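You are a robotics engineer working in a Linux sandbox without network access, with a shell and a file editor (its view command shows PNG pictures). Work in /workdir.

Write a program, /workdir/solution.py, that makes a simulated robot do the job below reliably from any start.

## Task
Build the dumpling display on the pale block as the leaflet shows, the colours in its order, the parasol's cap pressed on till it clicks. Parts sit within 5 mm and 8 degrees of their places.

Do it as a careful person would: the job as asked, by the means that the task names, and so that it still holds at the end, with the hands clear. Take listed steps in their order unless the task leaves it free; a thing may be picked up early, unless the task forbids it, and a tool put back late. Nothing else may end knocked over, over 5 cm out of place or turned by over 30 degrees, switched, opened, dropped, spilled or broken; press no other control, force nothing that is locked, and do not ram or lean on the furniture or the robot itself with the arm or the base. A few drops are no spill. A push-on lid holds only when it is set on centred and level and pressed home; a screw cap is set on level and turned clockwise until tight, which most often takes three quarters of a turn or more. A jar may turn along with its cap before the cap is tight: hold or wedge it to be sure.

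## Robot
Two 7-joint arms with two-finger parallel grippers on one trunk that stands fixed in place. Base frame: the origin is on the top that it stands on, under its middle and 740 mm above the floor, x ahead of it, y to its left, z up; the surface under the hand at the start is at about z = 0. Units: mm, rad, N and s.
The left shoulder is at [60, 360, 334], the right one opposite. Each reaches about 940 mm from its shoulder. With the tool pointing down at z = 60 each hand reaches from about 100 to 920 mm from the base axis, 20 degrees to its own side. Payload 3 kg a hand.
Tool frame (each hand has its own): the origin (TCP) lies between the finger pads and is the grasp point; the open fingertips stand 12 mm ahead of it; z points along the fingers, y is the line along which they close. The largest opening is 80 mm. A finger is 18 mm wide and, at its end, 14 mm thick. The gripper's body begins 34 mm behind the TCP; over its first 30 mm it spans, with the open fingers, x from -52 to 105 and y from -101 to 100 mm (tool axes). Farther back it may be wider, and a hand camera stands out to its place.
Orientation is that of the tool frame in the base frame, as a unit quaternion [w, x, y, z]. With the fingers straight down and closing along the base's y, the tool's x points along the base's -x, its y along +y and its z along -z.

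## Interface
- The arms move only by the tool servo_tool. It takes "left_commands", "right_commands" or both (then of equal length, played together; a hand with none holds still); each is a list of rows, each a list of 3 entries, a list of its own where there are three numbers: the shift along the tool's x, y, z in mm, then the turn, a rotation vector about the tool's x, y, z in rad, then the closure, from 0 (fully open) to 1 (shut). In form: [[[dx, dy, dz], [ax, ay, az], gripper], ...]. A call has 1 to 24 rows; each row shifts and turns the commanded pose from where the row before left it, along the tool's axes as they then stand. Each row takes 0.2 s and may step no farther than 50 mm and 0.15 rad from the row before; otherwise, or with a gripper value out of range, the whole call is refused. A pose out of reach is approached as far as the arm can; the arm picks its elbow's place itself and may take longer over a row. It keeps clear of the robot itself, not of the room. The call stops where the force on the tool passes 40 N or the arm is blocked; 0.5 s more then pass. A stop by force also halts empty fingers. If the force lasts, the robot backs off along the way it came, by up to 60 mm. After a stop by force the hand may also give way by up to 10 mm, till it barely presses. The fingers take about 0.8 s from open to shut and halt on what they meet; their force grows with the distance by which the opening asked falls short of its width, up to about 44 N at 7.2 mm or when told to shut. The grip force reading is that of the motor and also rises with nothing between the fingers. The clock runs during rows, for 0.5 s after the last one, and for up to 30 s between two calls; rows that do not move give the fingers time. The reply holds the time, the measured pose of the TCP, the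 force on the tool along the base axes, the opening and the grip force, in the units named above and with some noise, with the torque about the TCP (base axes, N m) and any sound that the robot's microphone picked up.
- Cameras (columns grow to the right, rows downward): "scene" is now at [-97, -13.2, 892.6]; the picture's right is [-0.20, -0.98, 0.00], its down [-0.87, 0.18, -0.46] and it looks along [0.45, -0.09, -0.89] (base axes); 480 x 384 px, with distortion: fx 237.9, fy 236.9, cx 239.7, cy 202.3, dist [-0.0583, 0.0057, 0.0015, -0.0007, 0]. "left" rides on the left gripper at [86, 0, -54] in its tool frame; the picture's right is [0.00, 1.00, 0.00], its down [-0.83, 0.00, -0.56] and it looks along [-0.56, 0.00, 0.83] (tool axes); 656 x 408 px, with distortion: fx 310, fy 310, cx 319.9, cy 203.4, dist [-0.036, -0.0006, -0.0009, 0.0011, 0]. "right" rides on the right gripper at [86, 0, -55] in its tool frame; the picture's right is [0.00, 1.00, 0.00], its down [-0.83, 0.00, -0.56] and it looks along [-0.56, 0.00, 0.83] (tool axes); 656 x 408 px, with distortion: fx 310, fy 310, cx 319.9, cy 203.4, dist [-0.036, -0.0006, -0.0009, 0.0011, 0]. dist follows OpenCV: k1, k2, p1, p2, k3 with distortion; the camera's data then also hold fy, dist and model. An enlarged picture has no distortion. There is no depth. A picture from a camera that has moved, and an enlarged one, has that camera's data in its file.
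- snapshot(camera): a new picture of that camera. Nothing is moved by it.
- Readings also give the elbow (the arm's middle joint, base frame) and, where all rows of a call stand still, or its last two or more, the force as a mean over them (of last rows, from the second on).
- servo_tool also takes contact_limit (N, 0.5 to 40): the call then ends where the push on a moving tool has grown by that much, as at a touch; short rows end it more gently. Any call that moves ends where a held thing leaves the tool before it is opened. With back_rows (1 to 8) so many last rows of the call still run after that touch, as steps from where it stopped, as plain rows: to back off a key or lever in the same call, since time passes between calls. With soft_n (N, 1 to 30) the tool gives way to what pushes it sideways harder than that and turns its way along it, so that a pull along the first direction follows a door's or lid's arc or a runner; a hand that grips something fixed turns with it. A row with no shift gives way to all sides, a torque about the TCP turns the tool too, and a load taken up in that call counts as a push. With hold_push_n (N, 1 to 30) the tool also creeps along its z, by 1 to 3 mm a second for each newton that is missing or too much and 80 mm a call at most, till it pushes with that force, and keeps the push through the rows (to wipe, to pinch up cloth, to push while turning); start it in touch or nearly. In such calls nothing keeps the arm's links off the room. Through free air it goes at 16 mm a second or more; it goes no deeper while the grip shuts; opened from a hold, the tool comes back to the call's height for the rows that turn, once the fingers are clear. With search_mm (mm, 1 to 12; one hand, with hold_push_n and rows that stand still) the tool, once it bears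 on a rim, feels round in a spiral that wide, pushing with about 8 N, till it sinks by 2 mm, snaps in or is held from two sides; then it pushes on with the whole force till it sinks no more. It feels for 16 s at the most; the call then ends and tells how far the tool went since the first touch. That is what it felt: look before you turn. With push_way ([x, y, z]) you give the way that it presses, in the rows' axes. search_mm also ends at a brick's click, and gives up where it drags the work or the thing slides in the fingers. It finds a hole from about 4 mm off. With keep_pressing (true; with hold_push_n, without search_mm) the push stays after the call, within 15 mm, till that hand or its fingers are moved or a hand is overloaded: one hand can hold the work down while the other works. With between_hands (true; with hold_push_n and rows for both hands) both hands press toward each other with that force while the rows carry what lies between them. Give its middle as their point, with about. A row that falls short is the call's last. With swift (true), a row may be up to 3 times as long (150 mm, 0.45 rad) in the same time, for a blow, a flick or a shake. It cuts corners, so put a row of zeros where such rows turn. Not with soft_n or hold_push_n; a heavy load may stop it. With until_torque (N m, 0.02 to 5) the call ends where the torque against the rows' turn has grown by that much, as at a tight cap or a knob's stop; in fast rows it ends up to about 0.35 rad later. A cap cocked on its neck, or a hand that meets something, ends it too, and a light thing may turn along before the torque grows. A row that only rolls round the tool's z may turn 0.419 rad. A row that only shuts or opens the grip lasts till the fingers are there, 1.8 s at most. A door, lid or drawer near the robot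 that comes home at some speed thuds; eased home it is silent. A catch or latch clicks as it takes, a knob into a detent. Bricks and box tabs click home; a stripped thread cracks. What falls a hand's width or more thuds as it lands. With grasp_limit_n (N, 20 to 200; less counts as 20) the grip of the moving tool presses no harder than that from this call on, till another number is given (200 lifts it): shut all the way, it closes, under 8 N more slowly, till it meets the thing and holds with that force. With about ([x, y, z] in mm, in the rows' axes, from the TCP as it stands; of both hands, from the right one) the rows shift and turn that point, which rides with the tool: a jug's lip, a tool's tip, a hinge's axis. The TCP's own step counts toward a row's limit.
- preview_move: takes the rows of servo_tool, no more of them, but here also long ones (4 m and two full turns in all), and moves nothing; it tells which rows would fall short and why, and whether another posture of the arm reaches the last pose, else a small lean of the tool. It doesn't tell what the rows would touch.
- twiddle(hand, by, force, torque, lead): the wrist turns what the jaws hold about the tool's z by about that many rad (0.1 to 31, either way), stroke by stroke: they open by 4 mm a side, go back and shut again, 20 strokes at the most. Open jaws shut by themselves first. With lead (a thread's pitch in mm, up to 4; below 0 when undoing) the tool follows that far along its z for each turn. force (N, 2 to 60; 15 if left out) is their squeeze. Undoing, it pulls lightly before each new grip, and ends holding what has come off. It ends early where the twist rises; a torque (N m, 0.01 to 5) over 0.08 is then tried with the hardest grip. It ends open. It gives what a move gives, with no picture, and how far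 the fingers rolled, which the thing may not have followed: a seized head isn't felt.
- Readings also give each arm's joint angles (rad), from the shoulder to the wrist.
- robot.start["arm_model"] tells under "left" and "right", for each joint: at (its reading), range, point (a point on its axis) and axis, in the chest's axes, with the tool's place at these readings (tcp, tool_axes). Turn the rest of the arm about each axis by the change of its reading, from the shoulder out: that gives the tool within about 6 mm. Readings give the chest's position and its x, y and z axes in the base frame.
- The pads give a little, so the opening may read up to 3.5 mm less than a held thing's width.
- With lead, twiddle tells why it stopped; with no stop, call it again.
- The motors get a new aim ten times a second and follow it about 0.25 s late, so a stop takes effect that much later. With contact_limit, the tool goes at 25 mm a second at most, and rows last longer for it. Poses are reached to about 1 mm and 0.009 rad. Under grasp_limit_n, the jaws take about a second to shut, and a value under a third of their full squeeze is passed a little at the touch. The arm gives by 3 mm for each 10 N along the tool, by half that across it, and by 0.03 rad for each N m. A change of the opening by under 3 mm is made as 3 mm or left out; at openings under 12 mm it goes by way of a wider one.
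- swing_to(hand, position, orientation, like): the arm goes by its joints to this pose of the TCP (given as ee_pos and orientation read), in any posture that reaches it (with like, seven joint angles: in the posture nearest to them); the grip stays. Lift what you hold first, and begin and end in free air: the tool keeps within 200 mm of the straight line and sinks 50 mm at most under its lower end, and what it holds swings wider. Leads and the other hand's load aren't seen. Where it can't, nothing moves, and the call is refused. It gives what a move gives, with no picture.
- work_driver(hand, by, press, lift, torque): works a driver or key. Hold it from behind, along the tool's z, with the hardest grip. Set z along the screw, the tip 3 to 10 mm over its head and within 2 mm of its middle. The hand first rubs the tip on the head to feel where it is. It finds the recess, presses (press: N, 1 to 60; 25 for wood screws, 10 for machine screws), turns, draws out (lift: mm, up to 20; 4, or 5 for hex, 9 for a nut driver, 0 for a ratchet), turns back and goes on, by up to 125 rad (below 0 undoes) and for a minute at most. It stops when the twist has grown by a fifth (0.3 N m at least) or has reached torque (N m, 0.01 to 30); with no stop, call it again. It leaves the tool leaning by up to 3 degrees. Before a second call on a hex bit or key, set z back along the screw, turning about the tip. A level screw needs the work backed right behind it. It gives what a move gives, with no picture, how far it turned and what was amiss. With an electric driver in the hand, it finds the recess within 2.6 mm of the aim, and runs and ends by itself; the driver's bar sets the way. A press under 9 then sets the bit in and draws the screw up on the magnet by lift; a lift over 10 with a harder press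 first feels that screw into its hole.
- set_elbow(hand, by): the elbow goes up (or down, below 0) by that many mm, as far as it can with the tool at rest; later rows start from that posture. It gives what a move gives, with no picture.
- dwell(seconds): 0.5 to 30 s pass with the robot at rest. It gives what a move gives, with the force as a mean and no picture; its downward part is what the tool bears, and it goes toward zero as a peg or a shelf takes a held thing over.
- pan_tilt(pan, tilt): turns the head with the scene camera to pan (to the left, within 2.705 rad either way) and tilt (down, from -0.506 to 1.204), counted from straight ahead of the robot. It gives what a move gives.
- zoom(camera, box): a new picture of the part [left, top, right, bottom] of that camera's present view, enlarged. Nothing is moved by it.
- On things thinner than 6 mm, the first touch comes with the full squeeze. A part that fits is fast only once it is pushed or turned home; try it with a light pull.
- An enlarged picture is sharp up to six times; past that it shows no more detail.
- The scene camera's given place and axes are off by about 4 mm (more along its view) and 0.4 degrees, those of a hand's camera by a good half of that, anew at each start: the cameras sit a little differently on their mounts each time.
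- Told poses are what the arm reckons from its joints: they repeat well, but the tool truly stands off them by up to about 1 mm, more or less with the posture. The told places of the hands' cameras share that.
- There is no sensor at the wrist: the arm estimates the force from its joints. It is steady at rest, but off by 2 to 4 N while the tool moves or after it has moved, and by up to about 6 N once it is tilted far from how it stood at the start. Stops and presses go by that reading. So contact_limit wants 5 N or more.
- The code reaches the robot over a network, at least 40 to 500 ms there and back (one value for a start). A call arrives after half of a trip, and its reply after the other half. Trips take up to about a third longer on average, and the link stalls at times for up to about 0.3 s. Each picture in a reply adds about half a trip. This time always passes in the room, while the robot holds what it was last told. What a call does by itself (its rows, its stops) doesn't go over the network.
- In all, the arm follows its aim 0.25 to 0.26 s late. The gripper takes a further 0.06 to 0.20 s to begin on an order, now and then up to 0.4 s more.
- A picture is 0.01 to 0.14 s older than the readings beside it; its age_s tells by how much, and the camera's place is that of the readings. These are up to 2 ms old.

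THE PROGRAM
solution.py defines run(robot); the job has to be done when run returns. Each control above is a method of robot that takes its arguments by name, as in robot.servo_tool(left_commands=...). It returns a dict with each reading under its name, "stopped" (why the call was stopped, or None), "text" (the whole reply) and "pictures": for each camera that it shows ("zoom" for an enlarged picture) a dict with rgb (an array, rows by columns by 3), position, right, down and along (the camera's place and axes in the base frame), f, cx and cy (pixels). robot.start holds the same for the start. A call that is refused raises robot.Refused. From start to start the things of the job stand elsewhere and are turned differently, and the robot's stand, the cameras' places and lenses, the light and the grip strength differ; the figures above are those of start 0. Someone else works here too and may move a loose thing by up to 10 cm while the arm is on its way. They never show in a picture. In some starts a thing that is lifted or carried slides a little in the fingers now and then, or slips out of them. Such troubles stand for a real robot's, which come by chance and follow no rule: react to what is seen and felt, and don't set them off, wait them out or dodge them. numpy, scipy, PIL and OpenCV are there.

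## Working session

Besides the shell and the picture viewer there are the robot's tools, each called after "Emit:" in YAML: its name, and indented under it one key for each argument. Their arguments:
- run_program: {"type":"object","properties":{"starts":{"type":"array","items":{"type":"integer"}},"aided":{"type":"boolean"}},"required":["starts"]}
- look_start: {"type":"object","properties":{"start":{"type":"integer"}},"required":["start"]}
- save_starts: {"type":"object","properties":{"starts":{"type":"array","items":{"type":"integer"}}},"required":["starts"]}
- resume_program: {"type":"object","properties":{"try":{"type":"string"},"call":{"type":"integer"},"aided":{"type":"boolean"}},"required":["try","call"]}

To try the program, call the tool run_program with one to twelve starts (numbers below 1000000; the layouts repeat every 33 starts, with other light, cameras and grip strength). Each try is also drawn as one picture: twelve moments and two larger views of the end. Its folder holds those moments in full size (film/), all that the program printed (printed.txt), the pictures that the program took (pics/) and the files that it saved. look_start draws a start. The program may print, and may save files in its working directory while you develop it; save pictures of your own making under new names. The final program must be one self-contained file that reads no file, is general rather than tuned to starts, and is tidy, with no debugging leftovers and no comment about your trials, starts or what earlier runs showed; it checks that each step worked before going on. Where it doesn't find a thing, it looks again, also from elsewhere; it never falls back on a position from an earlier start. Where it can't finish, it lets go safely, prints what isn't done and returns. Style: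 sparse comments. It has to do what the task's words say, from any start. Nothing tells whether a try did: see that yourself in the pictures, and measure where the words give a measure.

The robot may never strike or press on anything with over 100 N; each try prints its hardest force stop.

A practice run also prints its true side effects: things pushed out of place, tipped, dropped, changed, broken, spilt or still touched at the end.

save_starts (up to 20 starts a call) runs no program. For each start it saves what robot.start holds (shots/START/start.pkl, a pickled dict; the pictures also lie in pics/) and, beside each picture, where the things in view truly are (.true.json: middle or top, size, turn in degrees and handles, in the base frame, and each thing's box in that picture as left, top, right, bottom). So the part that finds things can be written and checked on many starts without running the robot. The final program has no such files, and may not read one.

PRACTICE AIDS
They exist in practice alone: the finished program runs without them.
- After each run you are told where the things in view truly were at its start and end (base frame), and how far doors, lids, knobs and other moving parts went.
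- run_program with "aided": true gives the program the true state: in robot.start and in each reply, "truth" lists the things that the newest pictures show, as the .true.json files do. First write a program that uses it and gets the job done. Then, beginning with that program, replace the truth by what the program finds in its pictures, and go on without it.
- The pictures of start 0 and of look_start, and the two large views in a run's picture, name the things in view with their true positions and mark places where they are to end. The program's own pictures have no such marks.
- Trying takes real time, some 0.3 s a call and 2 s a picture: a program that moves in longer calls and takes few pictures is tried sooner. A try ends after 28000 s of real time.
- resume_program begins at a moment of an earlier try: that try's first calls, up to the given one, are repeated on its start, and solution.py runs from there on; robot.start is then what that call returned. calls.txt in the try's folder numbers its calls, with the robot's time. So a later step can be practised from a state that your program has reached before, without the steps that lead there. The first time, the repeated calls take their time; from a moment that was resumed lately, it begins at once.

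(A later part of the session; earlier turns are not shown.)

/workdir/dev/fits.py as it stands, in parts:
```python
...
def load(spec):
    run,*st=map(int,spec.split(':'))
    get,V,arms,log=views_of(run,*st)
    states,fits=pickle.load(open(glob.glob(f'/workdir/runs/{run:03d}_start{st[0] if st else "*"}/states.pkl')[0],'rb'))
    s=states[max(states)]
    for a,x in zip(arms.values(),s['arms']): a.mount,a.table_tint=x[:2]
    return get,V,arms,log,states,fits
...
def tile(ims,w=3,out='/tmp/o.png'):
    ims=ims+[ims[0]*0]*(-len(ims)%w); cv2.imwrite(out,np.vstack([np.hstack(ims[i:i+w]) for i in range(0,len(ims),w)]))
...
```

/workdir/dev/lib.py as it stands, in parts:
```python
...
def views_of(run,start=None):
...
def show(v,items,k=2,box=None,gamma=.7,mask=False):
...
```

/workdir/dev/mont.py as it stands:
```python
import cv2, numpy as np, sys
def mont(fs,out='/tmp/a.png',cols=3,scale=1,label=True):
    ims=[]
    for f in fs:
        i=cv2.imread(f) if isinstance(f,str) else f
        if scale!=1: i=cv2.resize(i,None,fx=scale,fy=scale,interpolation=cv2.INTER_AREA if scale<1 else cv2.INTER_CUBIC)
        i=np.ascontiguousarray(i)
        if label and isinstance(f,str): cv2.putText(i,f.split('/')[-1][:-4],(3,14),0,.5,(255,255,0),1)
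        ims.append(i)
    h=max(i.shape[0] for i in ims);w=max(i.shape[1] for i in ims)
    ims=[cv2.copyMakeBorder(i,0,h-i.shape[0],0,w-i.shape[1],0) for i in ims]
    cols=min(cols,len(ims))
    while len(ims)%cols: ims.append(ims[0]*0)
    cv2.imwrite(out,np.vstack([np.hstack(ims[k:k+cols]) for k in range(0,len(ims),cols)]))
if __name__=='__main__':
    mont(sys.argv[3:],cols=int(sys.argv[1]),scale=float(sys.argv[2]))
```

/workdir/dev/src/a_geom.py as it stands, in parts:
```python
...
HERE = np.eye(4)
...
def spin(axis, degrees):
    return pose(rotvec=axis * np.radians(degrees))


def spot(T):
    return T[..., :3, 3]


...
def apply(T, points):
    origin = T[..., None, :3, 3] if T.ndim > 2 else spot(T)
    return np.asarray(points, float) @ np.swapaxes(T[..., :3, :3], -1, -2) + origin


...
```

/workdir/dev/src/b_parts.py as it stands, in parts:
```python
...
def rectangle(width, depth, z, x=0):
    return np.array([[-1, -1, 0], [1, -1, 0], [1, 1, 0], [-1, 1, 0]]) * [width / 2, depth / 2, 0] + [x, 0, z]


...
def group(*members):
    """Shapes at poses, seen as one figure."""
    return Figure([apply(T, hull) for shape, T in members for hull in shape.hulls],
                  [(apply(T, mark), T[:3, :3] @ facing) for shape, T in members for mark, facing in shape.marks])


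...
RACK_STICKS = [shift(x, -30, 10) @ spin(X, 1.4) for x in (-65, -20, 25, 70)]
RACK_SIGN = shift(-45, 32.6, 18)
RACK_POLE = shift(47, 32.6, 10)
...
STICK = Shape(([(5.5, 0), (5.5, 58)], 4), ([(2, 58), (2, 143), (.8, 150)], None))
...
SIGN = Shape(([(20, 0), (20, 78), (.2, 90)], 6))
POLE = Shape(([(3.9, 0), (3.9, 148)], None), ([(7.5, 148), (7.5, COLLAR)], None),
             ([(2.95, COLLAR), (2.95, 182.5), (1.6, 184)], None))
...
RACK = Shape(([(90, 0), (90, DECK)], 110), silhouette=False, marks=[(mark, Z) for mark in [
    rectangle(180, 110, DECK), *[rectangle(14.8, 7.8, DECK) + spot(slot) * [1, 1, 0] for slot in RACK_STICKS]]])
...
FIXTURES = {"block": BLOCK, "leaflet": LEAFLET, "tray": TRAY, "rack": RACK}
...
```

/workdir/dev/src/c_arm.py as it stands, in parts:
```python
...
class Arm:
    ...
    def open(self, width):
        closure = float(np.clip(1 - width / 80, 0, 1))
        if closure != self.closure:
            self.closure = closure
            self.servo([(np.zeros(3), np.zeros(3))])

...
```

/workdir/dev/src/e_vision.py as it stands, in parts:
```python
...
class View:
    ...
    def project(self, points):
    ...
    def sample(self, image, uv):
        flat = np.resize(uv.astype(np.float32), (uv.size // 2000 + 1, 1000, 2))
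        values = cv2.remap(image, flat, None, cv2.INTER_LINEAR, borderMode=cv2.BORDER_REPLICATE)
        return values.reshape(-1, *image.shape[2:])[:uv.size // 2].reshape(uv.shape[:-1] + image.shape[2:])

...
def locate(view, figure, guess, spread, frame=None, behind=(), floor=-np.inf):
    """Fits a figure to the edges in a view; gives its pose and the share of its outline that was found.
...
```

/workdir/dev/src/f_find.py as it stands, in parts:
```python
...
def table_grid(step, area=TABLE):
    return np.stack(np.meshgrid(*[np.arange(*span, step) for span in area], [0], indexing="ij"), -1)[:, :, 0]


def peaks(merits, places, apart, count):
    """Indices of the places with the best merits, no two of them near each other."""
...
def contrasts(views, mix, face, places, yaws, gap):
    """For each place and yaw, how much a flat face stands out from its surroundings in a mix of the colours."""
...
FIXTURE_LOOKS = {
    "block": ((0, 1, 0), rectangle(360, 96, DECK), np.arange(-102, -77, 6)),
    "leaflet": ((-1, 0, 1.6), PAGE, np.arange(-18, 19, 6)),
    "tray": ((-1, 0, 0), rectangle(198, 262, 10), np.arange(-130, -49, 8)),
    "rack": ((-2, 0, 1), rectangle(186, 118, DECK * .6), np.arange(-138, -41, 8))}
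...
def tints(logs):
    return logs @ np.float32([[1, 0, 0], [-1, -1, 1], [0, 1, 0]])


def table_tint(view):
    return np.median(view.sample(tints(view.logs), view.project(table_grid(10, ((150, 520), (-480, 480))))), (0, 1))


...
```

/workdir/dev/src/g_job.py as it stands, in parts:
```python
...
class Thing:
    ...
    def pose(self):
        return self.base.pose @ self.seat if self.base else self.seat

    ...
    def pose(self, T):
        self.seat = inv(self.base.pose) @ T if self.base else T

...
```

```bash
cd /workdir; cat dev/rec.py dev/tail.py dev/lib.py dev/fits.py dev/tr.sh dev/ed.py; ls; ls dev; ls runs 2>/dev/null
```

```text
# ---- dev only
import pickle, time
class Rec:
    def __init__(s, robot):
        s.robot = robot; s.start = robot.start; s.Refused = robot.Refused; s.log = []; s.t0 = time.time()
    def __getattr__(s, name):
        def call(**kw):
            t = time.time()
            try:
                r = getattr(s.robot, name)(**kw)
            except s.robot.Refused as e:
                s.log.append((name, kw, str(e), time.time() - t)); raise
            c = dict(r); c['pictures'] = {k: dict(v, rgb=cv2.imencode('.png', v['rgb'])[1]) for k, v in r.get('pictures', {}).items()}
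            s.log.append((name, kw, c, time.time() - t))
            return r
        return call
    def save(s):
        pickle.dump((s.start, s.log), open('log.pkl', 'wb'))
        print('calls', len(s.log), 'real', round(time.time() - s.t0), 'in calls', round(sum(l[3] for l in s.log)))

RESUME = None
np.set_printoptions(precision=1, suppress=True, linewidth=200)
def six(T): return np.r_[spot(T), np.degrees(rotvec_of(T))]
_run = run
def run(robot):
    r = Rec(robot); out = open('trace.txt', 'w'); states = {}; fits = []
    base0 = 0
    if RESUME:
        folder, base0 = RESUME
        s0 = pickle.load(open(f'/workdir/runs/{folder}/log.pkl', 'rb'))[0]
        r.start = dict(s0, **{k: v for k, v in robot.start.items() if k != 'pictures'})
    def now():
        for l in r.log[::-1]:
            if isinstance(l[2], dict) and 't' in l[2]: return l[2]['t']
        return 0
    def say(*a): print(len(r.log) + base0, f'{now():.0f}s', *a, file=out, flush=True)
    def wrap(cls, name, before=None, after=None):
        f = getattr(cls, name)
        def g(*a, **k):
            c = before(*a, **k) if before else None
            try: v = f(*a, **k)
            except Trouble as e:
                say('  !!', name, e); raise
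            if after: after(c, v, *a, **k)
            return v
        setattr(cls, name, g)
    def fit_after(c, v, j, view, thing, *a, **k):
        fits.append((len(r.log) + base0, thing.name, c, v[0], v[1]))
        if not quiet: say('   fit', thing.name, f'{v[1]:.2f}', 'd', spot(v[0]) - spot(c), np.degrees(rotvec_of(v[0] @ inv(c))))
    quiet = []
    wrap(Job, 'fit', lambda j, v, t, *a, **k: t.pose, fit_after)
    wrap(Job, 'find_loose', lambda *a: quiet.append(1), lambda c, v, j, vs, ps: (quiet.clear(), [say('  found', p.name, None if p.seat is None else (spot(p.pose), p.pose[:3, 2])) for p in ps]))
    wrap(Job, 'find_fixtures', None, lambda c, v, j, vs: say(' fixtures', *[f'{t.name} {None if t.seat is None else six(t.pose)[[0, 1, 5]]}' for t in j.fixtures], j.walls))
    def held_after(c, v, j, view):
        a = view.arm; fits.append((len(r.log) + base0, a.held.name, view.tool @ c, view.tool @ a.in_hand, -1))
        say('   held', 'd', spot(a.in_hand) - spot(c), np.degrees(rotvec_of(a.in_hand @ inv(c))))
    wrap(Job, 'refit_held', lambda j, v: v.arm.in_hand, held_after)
    def save_state(j, *a):
        T = j.fixtures + j.parts
        states[len(r.log) + base0] = dict(things=[(None if t.base is None else T.index(t.base), t.seat, getattr(t, 'done', 0)) for t in T],
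            arms=[(a.mount, a.table_tint, a.parked, a.closure) for a in j.arms], walls=j.walls, room=j.room)
    wrap(Job, 'install', lambda j, p: (save_state(j), say('INSTALL', j.parts.index(p), p.name)))
    wrap(Job, 'look_ahead', save_state)
    wrap(Job, 'take', lambda j, a, p, g: say(' take', p.name, a.side, six(g.tool), 'at', spot(p.pose)), lambda c, v, j, a, p, g: say(' took w', a.width, 'inhand', six(a.in_hand)))
    wrap(Job, 'give', lambda j, a, b, s: say(' give', a.held.name, b and b.name))
    wrap(Job, 'survey', lambda j, n: say('SURVEY', len(n)))
    wrap(Job, 'get_bearings', None, lambda c, v, j: say('mounts', *[a.mount * [1, 1, 1, 57, 57, 57] for a in j.arms], 'block', six(j.block.pose)))
    wrap(Arm, 'settle', None, lambda c, v, a, g, p, w: say('   settled', apply(a.pose, p) - apply(g, p)))
    def slide_after(c, v, a, *g, **k):
        if 'contact_limit' in k or v: say('   slide', k.get('contact_limit'), 'STOP' if v else '', 'off', spot(a.pose) - spot(g[-1]), 'F', r.log[-1][2][a.side + '_contact_force'], 'w', a.width, a.sounds)
    wrap(Arm, 'slide', None, slide_after)
    wrap(Arm, 'swing', None, lambda c, v, a, q, *g: v or say('   refused', a.side, np.round(q * 10), spot(a.tcp(q))))
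    if RESUME:
        def get_bearings(j):
            s = pickle.load(open(f'/workdir/runs/{folder}/states.pkl', 'rb'))[0][base0]; T = j.fixtures + j.parts
            for t, (b, seat, done) in zip(T, s['things']): t.base, t.seat, t.done = None if b is None else T[b], seat, done
            for a, x in zip(j.arms, s['arms']): a.mount, a.table_tint, a.parked, a.closure = x
            j.walls, j.room = s['walls'], s['room']
        Job.get_bearings = get_bearings
    try: _run(r)
    finally:
        for k, l in enumerate(r.log):
            if isinstance(l[2], dict) and 'heard' in l[2]: print('heard', k + 1 + base0, l[2]['heard'])
        r.save(); pickle.dump((states, fits), open('states.pkl', 'wb')); print('robot time', round(now()))
import sys,glob,pickle,time,json,types
sys.path.insert(0,'/workdir/dev')
for f in sorted(glob.glob('/workdir/dev/src/[a-z]_*.py')): exec(compile(open(f).read(),f,'exec'))
from mont import mont
np.set_printoptions(precision=2,suppress=True,linewidth=170)
class Rb:
    def __init__(s,start): s.start=start
def views_of(run,start=None):
    s,log=pickle.load(open(glob.glob(f'/workdir/runs/{run:03d}_start{"*" if start is None else start}/log.pkl')[0],'rb'))[:2]
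    arms={k:Arm(Rb(s),k) for k in('left','right')}; V={}
    for i,(n,k,r,t) in enumerate(log):
        if isinstance(r,str): continue
        if 'left_ee_pos' in r:
            for a in arms.values(): a.read(r)
        for c,p in r['pictures'].items():
            V[i+1]=(dict(p,rgb=cv2.imdecode(p['rgb'],1)),k.get('camera'),{k:(a.pose,a.width) for k,a in arms.items()},c)
    def get(i):
        p,cam,st,c=V[i]; a=arms.get(cam)
        if a: a.pose,a.width=st[cam]
        return View(p,a)
    return get,V,arms,log
def show(v,items,k=2,box=None,gamma=.7,mask=False):
    im=(255*(v.rgb[:,:,::-1]/255.)**gamma).astype(np.uint8)
    if mask: im[v.open_parts()<.5]//=2
    im=cv2.resize(im,None,fx=k,fy=k,interpolation=cv2.INTER_CUBIC); U=[]
    for sh,T in items:
        l=Outline(v,sh,T,v.open_parts()); U.append(l.pixels)
        for u in l.pixels: cv2.circle(im,tuple(np.round((u+.5)*k-.5).astype(int)),1 if k>1 else 0,(0,255,0),-1)
    if box=='auto':
        U=np.vstack(U); 
        if not len(U): return im
        box=[*np.maximum(U.min(0)-25,0),*(U.max(0)+25)]
    if box is not None: b=(np.array(box)*k).astype(int); im=im[b[1]:b[3],b[0]:b[2]]
    return im
def six(T): return np.r_[spot(T),np.degrees(rotvec_of(T))]
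def topdown(v,z=10,s=2.4,X0=760,X1=20,Y0=300,Y1=-760):
    y,x=np.meshgrid(np.arange(Y0,Y1,-s),np.arange(X0,X1,-s)); P=np.stack([x,y,x*0+z],-1)
    return v.sample(v.rgb,v.project(P))[:,:,::-1].copy(), (lambda p:(int((Y0-p[1])/s),int((X0-p[0])/s)))
SURV=[4,5,8,10,11,14,17,20,26,28,30]
# python3 - RUN[:START] CALL[:k] ... : draws the fits made on these calls
import sys; sys.path.insert(0,'/workdir')
from dev.lib import *
def load(spec):
    run,*st=map(int,spec.split(':'))
    get,V,arms,log=views_of(run,*st)
    states,fits=pickle.load(open(glob.glob(f'/workdir/runs/{run:03d}_start{st[0] if st else "*"}/states.pkl')[0],'rb'))
    s=states[max(states)]
    for a,x in zip(arms.values(),s['arms']): a.mount,a.table_tint=x[:2]
    return get,V,arms,log,states,fits
SH=dict(stick=STICK,sign=SIGN,pole=POLE,canopy=CANOPY,cap=CAP,**FIXTURES)
def tile(ims,w=3,out='/tmp/o.png'):
    ims=ims+[ims[0]*0]*(-len(ims)%w); cv2.imwrite(out,np.vstack([np.hstack(ims[i:i+w]) for i in range(0,len(ims),w)]))
if __name__=='__main__':
    get,V,arms,log,states,fits=load(sys.argv[1]); ims=[]; b0=min(states) if min(states)>100 else 0
    for c in map(int,sys.argv[2:]):
        v=get(c-b0); F=[f for f in fits if f[0]==c]
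        if len(F)>4:
            print(c,[(round(f[4],2),f[3][:3,2].round(1).tolist()) for f in F]); F=[max(F,key=lambda f:f[4])]
        im=show(v,[(SH.get(n,DUMPLING),T) for _,n,T0,T,s in F],k=1)
        im=cv2.resize(im,(656,408)); cv2.putText(im,f'{c} '+' '.join(f'{n[:6]} {s:.2f}' for _,n,_,_,s in F),(5,20),0,.6,(255,255,0),2); ims.append(im)
    tile(ims,2 if len(ims)<=4 else 3)
grep -v -e '  found [gbwyp][rhei]' /workdir/runs/$1*/trace.txt | sed 's/np.float64//g; s/np.int64//g; s/array//g; s/  */ /g; s/ dumpling//' | cut -c1-150
A,B,C,D,E_,F,G=[f'/workdir/dev/src/{n}.py' for n in 'a_geom b_parts c_arm d_plan e_vision f_find g_job'.split()]
def sub(f,a,b,new):
    s=open(f).read(); i=s.index(a); j=s.index(b,i) if b else len(s); open(f,'w').write(s[:i]+new+s[j:])
def rep(f,a,new):
    s=open(f).read(); assert a in s,(f,a); open(f,'w').write(s.replace(a,new))
__pycache__
dev
pics
runs
shots
solution.py
start0
base0.py
build.sh
ed.py
fake.py
fits.py
lib.py
mont.py
probe1.py
probe2.py
rec.py
src
survey1.py
t1.py
t2.py
t3.py
t4.py
t5.py
tail.py
tr.sh
vis0.py
002_start1
004_start3
005_start3
006_start3
007_start3
008_start3
009_start3
010_start3
011_start3
012_start3
013_start3
014_start0
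014_start1
014_start2
015_start10
015_start11
015_start14
015_start17
015_start20
015_start26
015_start28
015_start30
015_start4
015_start5
015_start8
016_start4
017_start11
018_start11
019_start11
020_start5
```

```bash
cd /workdir; dev/tr.sh 020 | awk '/SURVEY|fixtures|INSTALL|!!|take|refused|found/' | head -120; ls runs/020_start5; cat runs/020_start5/printed.txt
```

```text
10 11s fixtures block [309. -46.2 -90.1] leaflet [581.8 -40.9 3.8] tray [297.5 303. -91.2] rack [366.3 466.9 -91.5] ((697.8370922876819), (652))
25 40s SURVEY 14
31 47s fixtures block [309.9 -44.5 -89.9] leaflet [579.5 -38.5 3.7] tray [297.1 305. -91. ] rack [366.9 469. -91.3] ((697.8370922876819), (652))
44 47s found canopy (([142. , -69.5, 0. ]), ([0., 0., 1.]))
45 47s found cap (([ 388.5, -135.7, 8. ]), ([ 0.9, -0.4, 0. ]))
45 47s INSTALL 0 stick
45 47s take stick left [ 0. 0. 134. 119.3 -119.3 15.7] at [338.4 534.7 10. ]
48 83s !! take the stick is not where it was
48 83s SURVEY 1
53 87s fixtures block [309.9 -44.5 -89.9] leaflet [579.5 -38.4 3.8] tray [297.1 305. -91. ] rack [368.8 468.9 -92.4] ((697.8370922876819), (652))
64 87s found stick None
77 87s found canopy (([142. , -69.6, 0. ]), ([0., 0., 1.]))
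78 87s found cap (([ 389.3, -134.1, 8. ]), ([ 0.9, -0.4, 0. ]))
83 166s fixtures block [309.9 -44.5 -89.9] leaflet [570.7 -40. 3.7] tray [297.5 305.8 -91.1] rack [ 322.4 -390.6 -89.4] ((697.8370922876819), (652))
87 175s take stick right [ 0. 0. 134. 110.4 -110.4 29.6] at [ 291.8 -325.9 10. ]
101 194s INSTALL 1 stick
101 194s take stick right [ 0. 0. 134. 110.4 -110.4 29.6] at [ 292.6 -370.8 10. ]
115 216s INSTALL 2 stick
115 216s take stick right [ 0. 0. 134. 58. -140. 15.5] at [ 293.6 -416.2 9.7]
131 240s INSTALL 3 stick
131 240s take stick right [ 0. 0. 134. -110.4 110.4 29.6] at [ 294.1 -461.4 9.6]
144 266s INSTALL 4 green
144 266s take green right [ -0. 0. 17.5 0. 180. 0. ] at [265.4 244.8 3.9]
159 290s INSTALL 5 brown
160 298s take brown left [ 1.9 0. 20.7 -0. -165. -0. ] at [328.6 244.8 4. ]
175 320s INSTALL 6 green
176 326s take green right [ -1.9 0. 20.7 0. 165. 0. ] at [206.1 309.5 4. ]
190 349s INSTALL 7 brown
190 349s take brown right [ -1.9 0. 20.7 0. 165. 0. ] at [204.7 247.5 4. ]
204 373s INSTALL 8 white
205 381s take white left [ 2. 0. 17. -0. -150. -0.] at [328.6 305.5 3.9]
218 400s INSTALL 9 yellow
219 406s take yellow right [ -1.9 0. 20.7 0. 165. 0. ] at [269.4 370.1 4. ]
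233 427s INSTALL 10 white
234 433s take white left [ 1. 0. 17.4 -0. -165. -0. ] at [390.6 304.3 3.9]
236 436s !! take the white is not where it was
236 436s SURVEY 1
242 442s fixtures block [308.2 -45.1 -89.8] leaflet [579.9 -38.5 3.8] tray [297.7 305.1 -91. ] rack [366.9 469. -91.2] ((697.8370922876819), (652))
251 442s found canopy (([142.7, -69.5, 0. ]), ([0., 0., 1.]))
252 442s found cap (([ 389.2, -134.7, 8. ]), ([ 0.9, -0.4, 0. ]))
252 442s take white right [ -0. 0. 21. 0. 180. 0.] at [299.8 263.5 3.9]
267 487s INSTALL 11 yellow
267 487s take yellow right [ -1.9 0. 20.7 0. 165. 0. ] at [393.1 367.1 4. ]
267 487s !! take no room for the right hand
267 487s SURVEY 1
272 505s fixtures block [308.2 -45.1 -89.8] leaflet [579.7 -38.4 3.7] tray [297.5 305.1 -91.1] rack [368.6 469. -91.5] ((697.8370922876819), (652))
280 505s found canopy (([142.4, -69.5, 0. ]), ([0., 0., 1.]))
281 505s found cap (([ 389.2, -134.7, 8. ]), ([ 0.9, -0.4, 0. ]))
281 505s take yellow right [ -1.9 0. 20.7 0. 165. 0. ] at [393. 367.2 4. ]
295 558s INSTALL 12 pink
296 564s take pink left [ -0. 0. 21. 0. 180. 0.] at [389.8 242.2 3.9]
311 587s INSTALL 13 green
312 594s take green right [ -0. 0. 17.5 0. 180. 0. ] at [267.9 307.9 4. ]
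326 616s INSTALL 14 pink
326 616s take pink right [ -1.9 0. 20.7 0. 165. 0. ] at [207.2 371.1 4. ]
330 623s refused right [ 7. 11. 9. 14. -8. 8. -7.] [208.6 369.8 79.7]
330 623s refused right [ 7. 11. 9. 14. -8. 8. -7.] [208.6 369.8 79.7]
345 645s INSTALL 15 green
346 652s take green left [ 5.3 0. 18.8 -0. -135. -0. ] at [331.2 368.4 4. ]
359 672s INSTALL 16 sign
359 672s take sign left [ -8. 0. 74. 0. 135. 0.] at [402.4 513.1 18. ]
363 682s !! take the sign is not where it was
363 682s SURVEY 1
369 690s fixtures block [308.2 -45.1 -89.8] leaflet [579.5 -38.4 3.8] tray [296.8 305. -91. ] rack [ 322. -390.8 -88.8] ((697.8370922876819), (652))
371 690s found canopy (([142.1, -69.6, 0. ]), ([0., 0., 1.]))
372 690s found cap (([ 388.6, -135.8, 8. ]), ([ 0.9, -0.4, 0. ]))
372 690s INSTALL 17 pole
372 690s take pole right [ 0. 0. 168. -0. -165. -0.] at [ 355.6 -437.1 10. ]
385 722s INSTALL 18 canopy
385 722s take canopy right [ 0. 0. 36.4 -0. -150. -0. ] at [142.1 -69.6 0. ]
392 738s !! give no room for the right hand
401 763s SURVEY 1
407 768s fixtures block [309.8 -45.2 -89.9] leaflet [579.6 -38.4 3.7] tray [297.1 305.2 -91. ] rack [ 322.7 -390.5 -89.1] ((697.8370922876819), (652))
410 768s found canopy (([142.6, -70.2, 0. ]), ([0., 0., 1.]))
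411 768s found cap (([ 388.5, -135.6, 8. ]), ([ 0.9, -0.4, 0. ]))
411 768s take canopy left [ 0. 0. 35.4 0. 165. 0. ] at [142.6 -70.2 0. ]
433 822s INSTALL 19 cap
434 829s take cap right [ -8.9 0. 14. 0. 120. 0. ] at [ 388.5 -135.6 8. ]
calls.txt
film
film.png
log.pkl
pics
printed.txt
solution.py
states.pkl
trace.txt
stick: the stick is not where it was
white dumpling: the white dumpling is not where it was
yellow dumpling: no room for the right hand
sign: the sign is not where it was
canopy: no room for the right hand
heard 448 snap
calls 453 real 1672 in calls 1276
robot time 863
```

```bash
cd /workdir; python3 - <<'E'
import sys; sys.path.insert(0,'/workdir')
from dev.fits import *
get,V,arms,log,states,fits=load('20')
print([(k,V[k][1]) for k in sorted(V) if k<32])
ims=[]
for c in (8,9,10,81,82,83):
    v=get(c); im=show(v,[(RACK,pose((366,467,0))@spin(Z,-91.5)),(RACK,pose((322,-390.6,0))@spin(Z,-89.4))],k=1); ims.append(cv2.resize(im,(656,408)))
tile(ims)
E
```

```text
[(8, 'scene'), (9, 'left'), (10, 'right'), (13, 'left'), (15, 'left'), (17, 'left'), (21, 'right'), (23, 'right'), (25, 'right'), (29, 'scene'), (30, 'left'), (31, 'right')]
```

View /tmp/o.png

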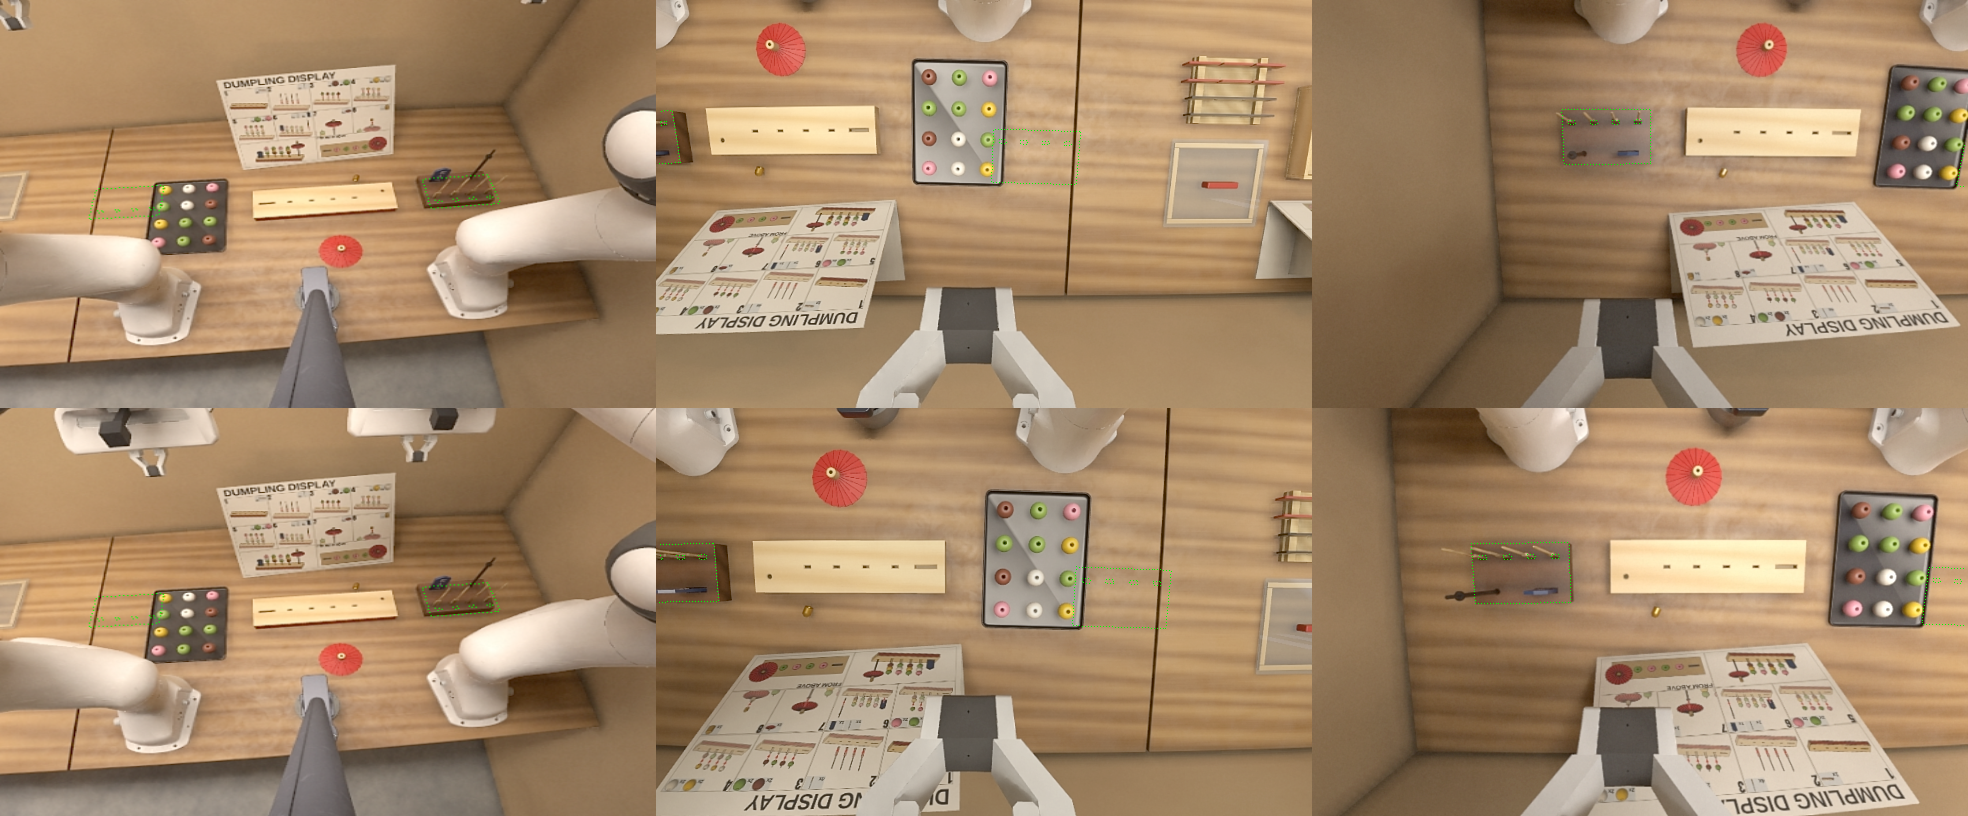

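```bash
cd /workdir; cat dev/t5.py | head -50; cat dev/t3.py | head -40; python3 - <<'E'
import sys; sys.path.insert(0,'/workdir')
from dev.lib import *
for d in sorted(glob.glob('runs/01[4-9]*')+glob.glob('runs/02*')):
    run=int(d[5:8]); st=int(d.split('start')[1])
    get,V,arms,log=views_of(run,st)
    print(d,[k for k in V if V[k][1]=='scene'], len(V))
E
```

```text
# offline planning over surveyed layouts
import sys; sys.path.insert(0,'/workdir')
from dev.t4 import *
FF=pickle.load(open('/tmp/fix.pkl','rb'))
def job_for(st,run):
    get,V,arms,log=views_of(run,st); tr,th=truth(st,log); F=FF[st]
    r=Rb(pickle.load(open(f'shots/{st}/start.pkl','rb'))); j=Job(r)
    for a in j.arms: a.read([x for n,k,x,t in log if n=='swing_to'][-1]); a.parked=a.outline(a.q)
    for t in j.fixtures: t.seat=F[t.name]
    back=F['block'][0,3]+388; side=F['wall']; j.walls=back,side
    j.room=room(back,side)
    B=[t for t in th if 'dump' in t['name']]
    for p in j.parts:
        if p.shape is DUMPLING: t=next(t for t in B if t['name']==p.name); B.remove(t); p.seat=shift(*t['centre'][:2],4)
    j.canopy.seat=F['canopy']; j.cap.seat=F['cap']
    if j.cap.seat[2,2]>.9: j.cap.seat=j.cap.seat@CAPS.rests[3]
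    return j
def name(g): z=g.tool[:3,2]; return f"{np.degrees(np.arcsin(-g.tool[2,0])) if abs(z[2])>.01 else -90*np.sign(g.tool[2,0]):.0f}"+('e' if g.width==40 else '')
if __name__=='__main__':
  for st in map(int,sys.argv[1:]):
    j=job_for(st,14 if st<3 else 15); t0=time.time(); print(st,end=': ')
    for p in j.parts:
        Ts=[p.pose]+([p.pose@shift(z=10)@spin(Y,180)@shift(z=-10)] if p is j.cap else [])
        for T in Ts:
            c,a,g=j.choose(p,T,*p.home); print(f"{p.name[:2] if not p.shape is DUMPLING else ''}{a.side[0].upper() if a else '-'}{name(g) if g else ''}:{c:.0f}",end=' ')
        p.base,p.seat=p.home
    print(round(time.time()-t0),'s',flush=True)
import sys; sys.path.insert(0,'dev')
from vis0 import *
from mont import mont
np.set_printoptions(precision=2,suppress=True,linewidth=150)
log=pickle.load(open('runs/007_start3/log.pkl','rb'))
log2=pickle.load(open('runs/009_start3/log.pkl','rb'))
fix=np.load('/tmp/fixR3.npy')
def rectify(v,o,ax,ay,xr,yr,res,grid=10):
    a,b=np.meshgrid(np.arange(xr[0],xr[1],res),np.arange(yr[1],yr[0],-res))
    P=np.array(o)+a[...,None]*ax+b[...,None]*ay
    im=v.sample(v.project(P),v.rgb)[:,:,::-1].copy()
    im=np.clip(255*(im/255.)**.7,0,255).astype(np.uint8)
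    for g in range(int(np.ceil(yr[0]/grid))*grid,yr[1],grid):
        y=int(round((yr[1]-g)/res)); cv2.line(im,(0,y),(12,y),(255,255,0)); cv2.putText(im,str(g),(14,y+4),0,.35,(255,255,0))
    for g in range(int(np.ceil(xr[0]/grid))*grid,xr[1],grid):
        x=int(round((g-xr[0])/res)); cv2.line(im,(x,0),(x,12),(255,255,0)); cv2.putText(im,str(g),(x-8,24),0,.35,(255,255,0))
    return im
if __name__=='__main__':
    K=[View(l['pic'],fix) for l in log if l['tag'].startswith('rack') and l['side']=='right']
    def model(x,v):
        P,T=poly(rect(0,0,180,110,32)); R=rz(x[2]); return P@R.T+[x[0],x[1],0],T@R.T
    x,r,w=fit(K,model,[415,-437,np.radians(-81)],[5,5,.05],(6,4,2,2)); print(x[:2],np.degrees(x[2]))
    R=rz(x[2]);o=np.r_[x[:2],0];Z=np.array([0,0,1.])
    a=rectify(K[3],o+32*Z,R[:,0],R[:,1],(-95,95),(-60,60),.2)
    b=rectify(K[1],o-35*R[:,1],R[:,0],Z,(-95,95),(20,170),.2)
    c=rectify(K[1],o+29*R[:,1],R[:,0],Z,(-95,95),(20,140),.2)
    S=[View(l['pic']) for l in log if l['tag'] in('rs',)]
    d=rectify(S[0],o+47.5*R[:,0],R[:,1],Z,(10,55),(140,205),.1,5)
    e=rectify(S[0],o-67.5*R[:,0],R[:,1],Z,(-55,-10),(135,170),.1,5)
    mont([a,b,c,np.hstack([d,cv2.copyMakeBorder(e,0,300,0,0,0)])],cols=2)
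runs/014_start0 [5, 10] 6
runs/014_start1 [5, 10] 6
runs/014_start2 [5, 10] 6
runs/015_start10 [5] 4
runs/015_start11 [5] 4
runs/015_start14 [5] 4
runs/015_start17 [5] 4
runs/015_start20 [5] 4
runs/015_start26 [5] 4
runs/015_start28 [5] 4
runs/015_start30 [5] 4
runs/015_start4 [5] 4
runs/015_start5 [5] 4
runs/015_start8 [5] 4
runs/016_start4 [7, 28, 146, 181, 247, 293, 325, 347, 416, 447, 463, 479, 495, 529, 546, 563, 604, 629, 655, 680, 705] 321
runs/017_start11 [7] 7
runs/018_start11 [7] 6
runs/019_start11 [9, 34, 158] 64
runs/020_start5 [8, 29, 51, 81, 240, 270, 367, 405] 160
```

```bash
cd /workdir; cat > dev/t6.py <<'E'
import sys; sys.path.insert(0,'/workdir')
from dev.lib import *
FF=pickle.load(open('/tmp/fix.pkl','rb'))
def cands(views,name,figure,others):
    mix, face, yaws = FIXTURE_LOOKS[name]
    places = table_grid(14).reshape(-1, 3)
    for shape, T in others:
        places = places[(np.abs(apply(inv(T), places)) > shape.corners[0].max(0) + 40)[:, :2].any(1)]
    merits = contrasts(views, mix, face, places, yaws, 12)
    out=[]
    for i in peaks(merits.max(1) - max(.4, .5 * merits.max()), places, 60, 4):
        near = places[i] + table_grid(3, [(-15, 16)] * 2).reshape(-1, 3)
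        turns = yaws[merits[i].argmax()] + np.arange(-6, 7, 1.5)
        fine = contrasts(views, mix, face, near, turns, 6)
        j, k = np.unravel_index(fine.argmax(), fine.shape)
        R=[locate(view, figure, pose(near[j]) @ spin(Z, turns[k]), (12, 12, 0, 0, 0, .06),floor=FIXTURES[name].length - 3) for view in views[1:]]
        T=max(R,key=lambda r:r[1])[0]
        tn=[(np.median(v.sample(tints(v.logs),v.project(apply(T,rectangle(140,60,32)))),0)-table_tint(v)).round(2).tolist() for v,r in zip(views[1:],R) if r[1]>.2]
        out.append((near[j][:2].tolist(),round(merits[i].max(),2),round(fine.max(),2),[round(r[1],2) for r in R],tn))
    return out
for run,st,calls in [(14,0,[5,10]),(14,1,[5]),(14,2,[5])]+[(15,s,[5]) for s in SURV]+[(16,4,[7,146]),(19,11,[9]),(20,5,[8,81,240,367])]:
    get,V,arms,log=views_of(run,st); F=FF[st]
    for c in calls:
        ks=[k for k in V if k>=c][:3]; views=[get(k) for k in ks]
        fig=group((RACK,HERE),*[(STICK,s) for s in RACK_STICKS],(SIGN,RACK_SIGN),(POLE,RACK_POLE))
        print(run,st,c,'true',spot(F['rack'])[:2].round(),[V[k][1] for k in ks])
        for x in cands(views,'rack',fig,[(FIXTURES[n],F[n]) for n in ('block','leaflet','tray')]): print('    ',str(x).replace('np.float64',''))
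E
python3 - < dev/t6.py
```

```text
14 0 5 true [ 424. -432.] ['scene', 'left', 'right']
     ([417, -434], (1.58), (1.11), [(0.75), (0.65)], [[0.10999999940395355, -0.10000000149011612, -0.8500000238418579], [0.029999999329447746, 0.09000000357627869, -0.699999988079071]])
     ([420, -376], (1.05), (0.73), [(0.33), (0.3)], [[0.1599999964237213, -0.1899999976158142, -1.090000033378601], [0.03999999910593033, 0.029999999329447746, -0.46000000834465027]])
     ([67, 370], (0.8), (0.55), [(0.18), (0.2)], [[-0.10000000149011612, 0.15000000596046448, 0.029999999329447746]])
14 0 10 true [ 424. -432.] ['scene']Traceback (most recent call last):
  File "<stdin>", line 27, in <module>
  File "<stdin>", line 17, in cands
ValueError: max() iterable argument is empty
```

```bash
cd /workdir; sed -i 's/(14,0,\[5,10\])/(14,0,[5])/; s/-table_tint(v)).round(2)/-table_tint(v)).astype(float).round(2)/' dev/t6.py; python3 - < dev/t6.py
```

```text
14 0 5 true [ 424. -432.] ['scene', 'left', 'right']
     ([417, -434], (1.58), (1.11), [(0.75), (0.65)], [[0.11, -0.1, -0.85], [0.03, 0.09, -0.7]])
     ([420, -376], (1.05), (0.73), [(0.33), (0.3)], [[0.16, -0.19, -1.09], [0.04, 0.03, -0.46]])
     ([67, 370], (0.8), (0.55), [(0.18), (0.2)], [[-0.1, 0.15, 0.03]])
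14 1 5 true [ 404. -239.] ['scene', 'left', 'right']
     ([409, -247], (1.98), (1.31), [(0.56), (0.71)], [[0.06, -0.03, -0.76], [-0.03, 0.11, -0.54]])
14 2 5 true [ 461. -426.] ['scene', 'left', 'right']
     ([456, -420], (1.52), (1.0), [(0.7), (0.51)], [[0.06, -0.05, -0.96], [0.03, 0.01, -0.82]])
     ([328, 417], (1.19), (0.98), [(0.19), (0.26)], [[0.01, -0.02, 0.03]])
     ([429, -339], (0.99), (0.75), [(0.24), (0.24)], [[0.1, -0.13, -0.67], [-0.04, 0.08, -0.31]])
     ([55, 355], (0.88), (0.61), [(0.18), (0.18)], [])
15 4 5 true [ 436. -334.] ['scene', 'left', 'right']
     ([434, -339], (1.8), (1.22), [(0.65), (0.64)], [[0.06, -0.08, -0.73], [0.02, 0.01, -0.48]])
     ([504, -338], (1.03), (0.75), [(0.38), (0.24)], [[0.06, -0.07, -0.7], [0.05, -0.08, -0.57]])
     ([425, -255], (0.92), (0.7), [(0.36), (0.34)], [[0.1, -0.12, -0.74], [0.02, 0.08, -0.3]])
15 5 5 true [ 326. -389.] ['scene', 'left', 'right']
     ([327, -377], (1.49), (1.11), [(0.63), (0.63)], [[-0.01, 0.16, -1.0], [0.02, 0.02, -1.0]])
     ([373, 473], (1.06), (0.77), [(0.2), 0.0], [[-0.13, 0.2, 0.16]])
     ([336, -314], (1.03), (0.82), [(0.29), (0.38)], [[0.11, -0.1, -0.52], [-0.07, 0.12, -0.42]])
     ([286, 473], (0.84), (0.52), [(0.24), 0.0], [[-0.13, 0.19, 0.04]])
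15 8 5 true [ 434. -432.] ['scene', 'left', 'right']
     ([454, -429], (1.49), (1.02), [(0.81), (0.68)], [[0.07, 0.03, -0.97], [0.01, 0.01, -0.72]])
     ([426, -339], (1.03), (0.7), [(0.28), (0.32)], [[0.08, -0.01, -0.59], [-0.03, 0.03, -0.33]])
     ([252, 56], (0.88), (0.72), [(0.18), (0.22)], [[-0.11, 0.17, -0.12]])
     ([417, 414], (0.88), (1.04), [(0.22), (0.29)], [[-0.04, 0.11, -0.03], [0.02, -0.05, 0.08]])
15 10 5 true [ 382. -405.] ['scene', 'left', 'right']
     ([378, -403], (1.41), (0.97), [(0.48), (0.57)], [[0.1, 0.01, -1.05], [0.01, 0.07, -0.78]])
     ([476, 417], (1.24), (0.94), [(0.22), (0.33)], [[0.04, -0.07, -0.4], [0.03, -0.08, 0.0]])
     ([331, 420], (1.17), (0.87), [(0.21), (0.35)], [[-0.08, 0.11, 0.08], [0.01, -0.05, 0.1]])
     ([415, 417], (0.8), (0.73), [(0.22), (0.4)], [[-0.1, 0.17, 0.01], [0.02, -0.06, -0.0]])
15 11 5 true [ 258. -335.] ['scene', 'left', 'right']
     ([257, -316], (1.69), (1.37), [(0.74), (0.75)], [[0.13, -0.09, -0.8], [0.06, -0.02, -0.71]])
     ([277, -400], (0.95), (0.74), [(0.33), (0.28)], [[0.14, -0.09, -0.75], [0.03, 0.13, -0.2]])
     ([328, 473], (0.9), (0.75), [(0.25), 0.0], [[-0.09, 0.15, 0.04]])
15 14 5 true [ 360. -391.] ['scene', 'left', 'right']
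     ([367, -372], (1.74), (1.18), [(0.56), (0.56)], [[0.1, -0.05, -0.89], [-0.02, 0.09, -0.48]])
15 17 5 true [ 291. -269.] ['scene', 'left', 'right']
     ([296, -274], (1.64), (1.18), [(0.67), (0.63)], [[0.07, -0.03, -0.81], [-0.03, 0.05, -0.52]])
     ([277, -221], (1.47), (0.95), [(0.27), (0.27)], [[0.04, -0.08, -0.28], [-0.03, 0.08, -0.16]])
     ([210, -275], (0.91), (0.79), [(0.19), (0.22)], [[0.03, 0.03, -0.24]])
     ([361, 560], (0.88), (0.91), [(0.2), 0.0], [[-0.14, 0.19, 0.31]])
15 20 5 true [ 434. -341.] ['scene', 'left', 'right']
     ([442, -353], (1.47), (1.02), [(0.73), (0.65)], [[0.12, -0.09, -0.86], [-0.03, 0.1, -0.46]])
     ([484, -260], (0.89), (0.72), [(0.42), (0.31)], [[-0.07, 0.11, -0.18], [-0.0, 0.11, -0.42]])
     ([507, -395], (0.8), (0.65), [(0.44), (0.22)], [[0.04, -0.13, -0.53], [0.09, -0.15, -0.5]])
     ([328, 521], (0.79), (0.61), [(0.19), 0.0], [])
15 26 5 true [ 424. -298.] ['scene', 'left', 'right']
     ([423, -300], (1.69), (1.24), [(0.57), (0.61)], [[0.08, -0.04, -0.82], [-0.05, 0.1, -0.38]])
     ([420, -207], (1.13), (0.92), [(0.32), (0.28)], [[0.01, -0.09, -0.14], [-0.06, 0.13, -0.23]])
     ([249, 249], (1.08), (0.88), [(0.19), (0.24)], [[0.01, -0.03, 0.11]])
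     ([504, -305], (1.07), (0.84), [(0.29), (0.26)], [[0.07, -0.1, -0.65], [0.04, -0.03, -0.56]])
15 28 5 true [ 403. -341.] ['scene', 'left', 'right']
     ([406, -342], (1.88), (1.17), [(0.64), (0.6)], [[0.06, -0.01, -0.9], [-0.01, 0.04, -0.35]])
     ([321, -252], (0.97), (0.7), [(0.25), (0.28)], [[0.04, -0.05, -0.46], [-0.05, 0.07, -0.12]])
15 30 5 true [ 401. -263.] ['scene', 'left', 'right']
     ([406, -277], (1.88), (1.28), [(0.68), (0.64)], [[0.04, -0.03, -0.7], [-0.05, 0.16, -0.51]])
     ([476, 568], (1.05), (0.77), [(0.21), 0.0], [[-0.06, 0.01, 0.32]])
     ([432, -199], (0.97), (0.73), [(0.35), (0.33)], [[0.07, -0.04, -0.57], [-0.04, 0.08, -0.17]])
16 4 7 true [ 436. -334.] ['scene', 'left', 'right']
     ([434, -339], (1.77), (1.22), [(0.64), (0.6)], [[0.09, -0.09, -0.82], [0.03, -0.01, -0.47]])
     ([507, -350], (1.07), (0.75), [(0.38), (0.21)], [[0.07, -0.03, -0.68], [0.08, -0.03, -0.69]])
     ([434, -255], (0.94), (0.68), [(0.48), (0.33)], [[0.17, -0.16, -0.98], [0.03, 0.04, -0.37]])
16 4 146 true [ 436. -334.] ['scene', 'left', 'right']
     ([434, -339], (1.78), (1.21), [(0.44), (0.65)], [[0.11, 0.01, -0.88], [0.05, 0.05, -0.94]])
     ([507, -342], (1.14), (0.78), [(0.37), (0.23)], [[0.1, -0.08, -0.59], [0.04, -0.02, -0.64]])
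     ([431, -261], (0.96), (0.74), [(0.19), (0.32)], [[0.02, 0.08, -0.31]])
     ([358, -336], (0.9), (0.84), [(0.2), (0.21)], [[0.0, 0.06, -0.11]])
19 11 9 true [ 258. -335.] ['scene', 'left', 'right']
     ([260, -316], (1.7), (1.42), [(0.71), (0.73)], [[0.13, -0.1, -0.88], [0.06, -0.02, -0.71]])
     ([328, 476], (1.01), (0.8), [(0.2), 0.0], [[-0.09, 0.16, 0.08]])
     ([277, -403], (0.95), (0.68), [(0.43), (0.25)], [[0.1, -0.07, -0.75], [0.08, -0.07, -0.45]])
20 5 8 true [ 326. -389.] ['scene', 'left', 'right']
     ([327, -377], (1.47), (1.13), [(0.66), (0.6)], [[0.05, 0.01, -0.95], [-0.05, 0.15, -0.58]])
     ([336, -314], (1.08), (0.83), [(0.3), (0.3)], [[0.19, -0.21, -0.98], [-0.0, 0.07, -0.23]])
     ([373, 473], (1.06), (0.87), [(0.23), (0.83)], [[-0.06, 0.1, -0.46], [0.02, -0.05, 0.09]])
     ([204, 148], (0.84), (0.79), [(0.15), (0.22)], [[0.01, -0.02, -0.43]])
20 5 81 true [ 326. -389.] ['scene', 'left', 'right']
     ([327, -377], (1.46), (1.06), [(0.62), (0.58)], [[0.03, -0.02, -0.79], [0.01, 0.08, -0.76]])
     ([322, -316], (1.26), (0.99), [(0.54), (0.36)], [[0.15, -0.21, -1.1], [0.04, 0.01, -0.55]])
     ([73, 341], (1.02), (0.71), [(0.18), (0.2)], [])
     ([370, 479], (0.97), (0.94), [(0.2), (0.33)], [[0.02, -0.04, 0.09]])
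20 5 240 true [ 326. -389.] ['scene', 'left', 'right']
     ([327, -380], (1.43), (1.11), [(0.61), (0.55)], [[0.12, -0.02, -1.1], [-0.06, 0.17, -0.62]])
     ([333, -317], (1.01), (0.79), [(0.3), (0.33)], [[0.02, -0.06, -0.52], [-0.04, 0.09, -0.51]])
     ([373, 473], (1.01), (0.84), [(0.23), (0.92)], [[-0.05, 0.11, -0.44], [0.03, -0.07, 0.1]])
     ([196, 76], (0.82), (0.59), [(0.17), (0.2)], [[0.01, -0.01, 0.1]])
20 5 367 true [ 326. -389.] ['scene', 'left', 'right']
     ([327, -380], (1.44), (1.09), [(0.66), (0.59)], [[0.12, -0.04, -1.17], [-0.05, 0.16, -0.65]])
     ([333, -314], (0.98), (0.76), [(0.29), (0.32)], [[0.06, -0.12, -0.56], [-0.04, 0.1, -0.61]])
     ([73, 358], (0.87), (0.56), [(0.26), (0.22)], [[-0.11, 0.2, 0.14], [-0.11, 0.17, -0.07]])
     ([196, 76], (0.84), (0.6), [(0.17), (0.25)], [[0.0, -0.02, 0.18]])
```

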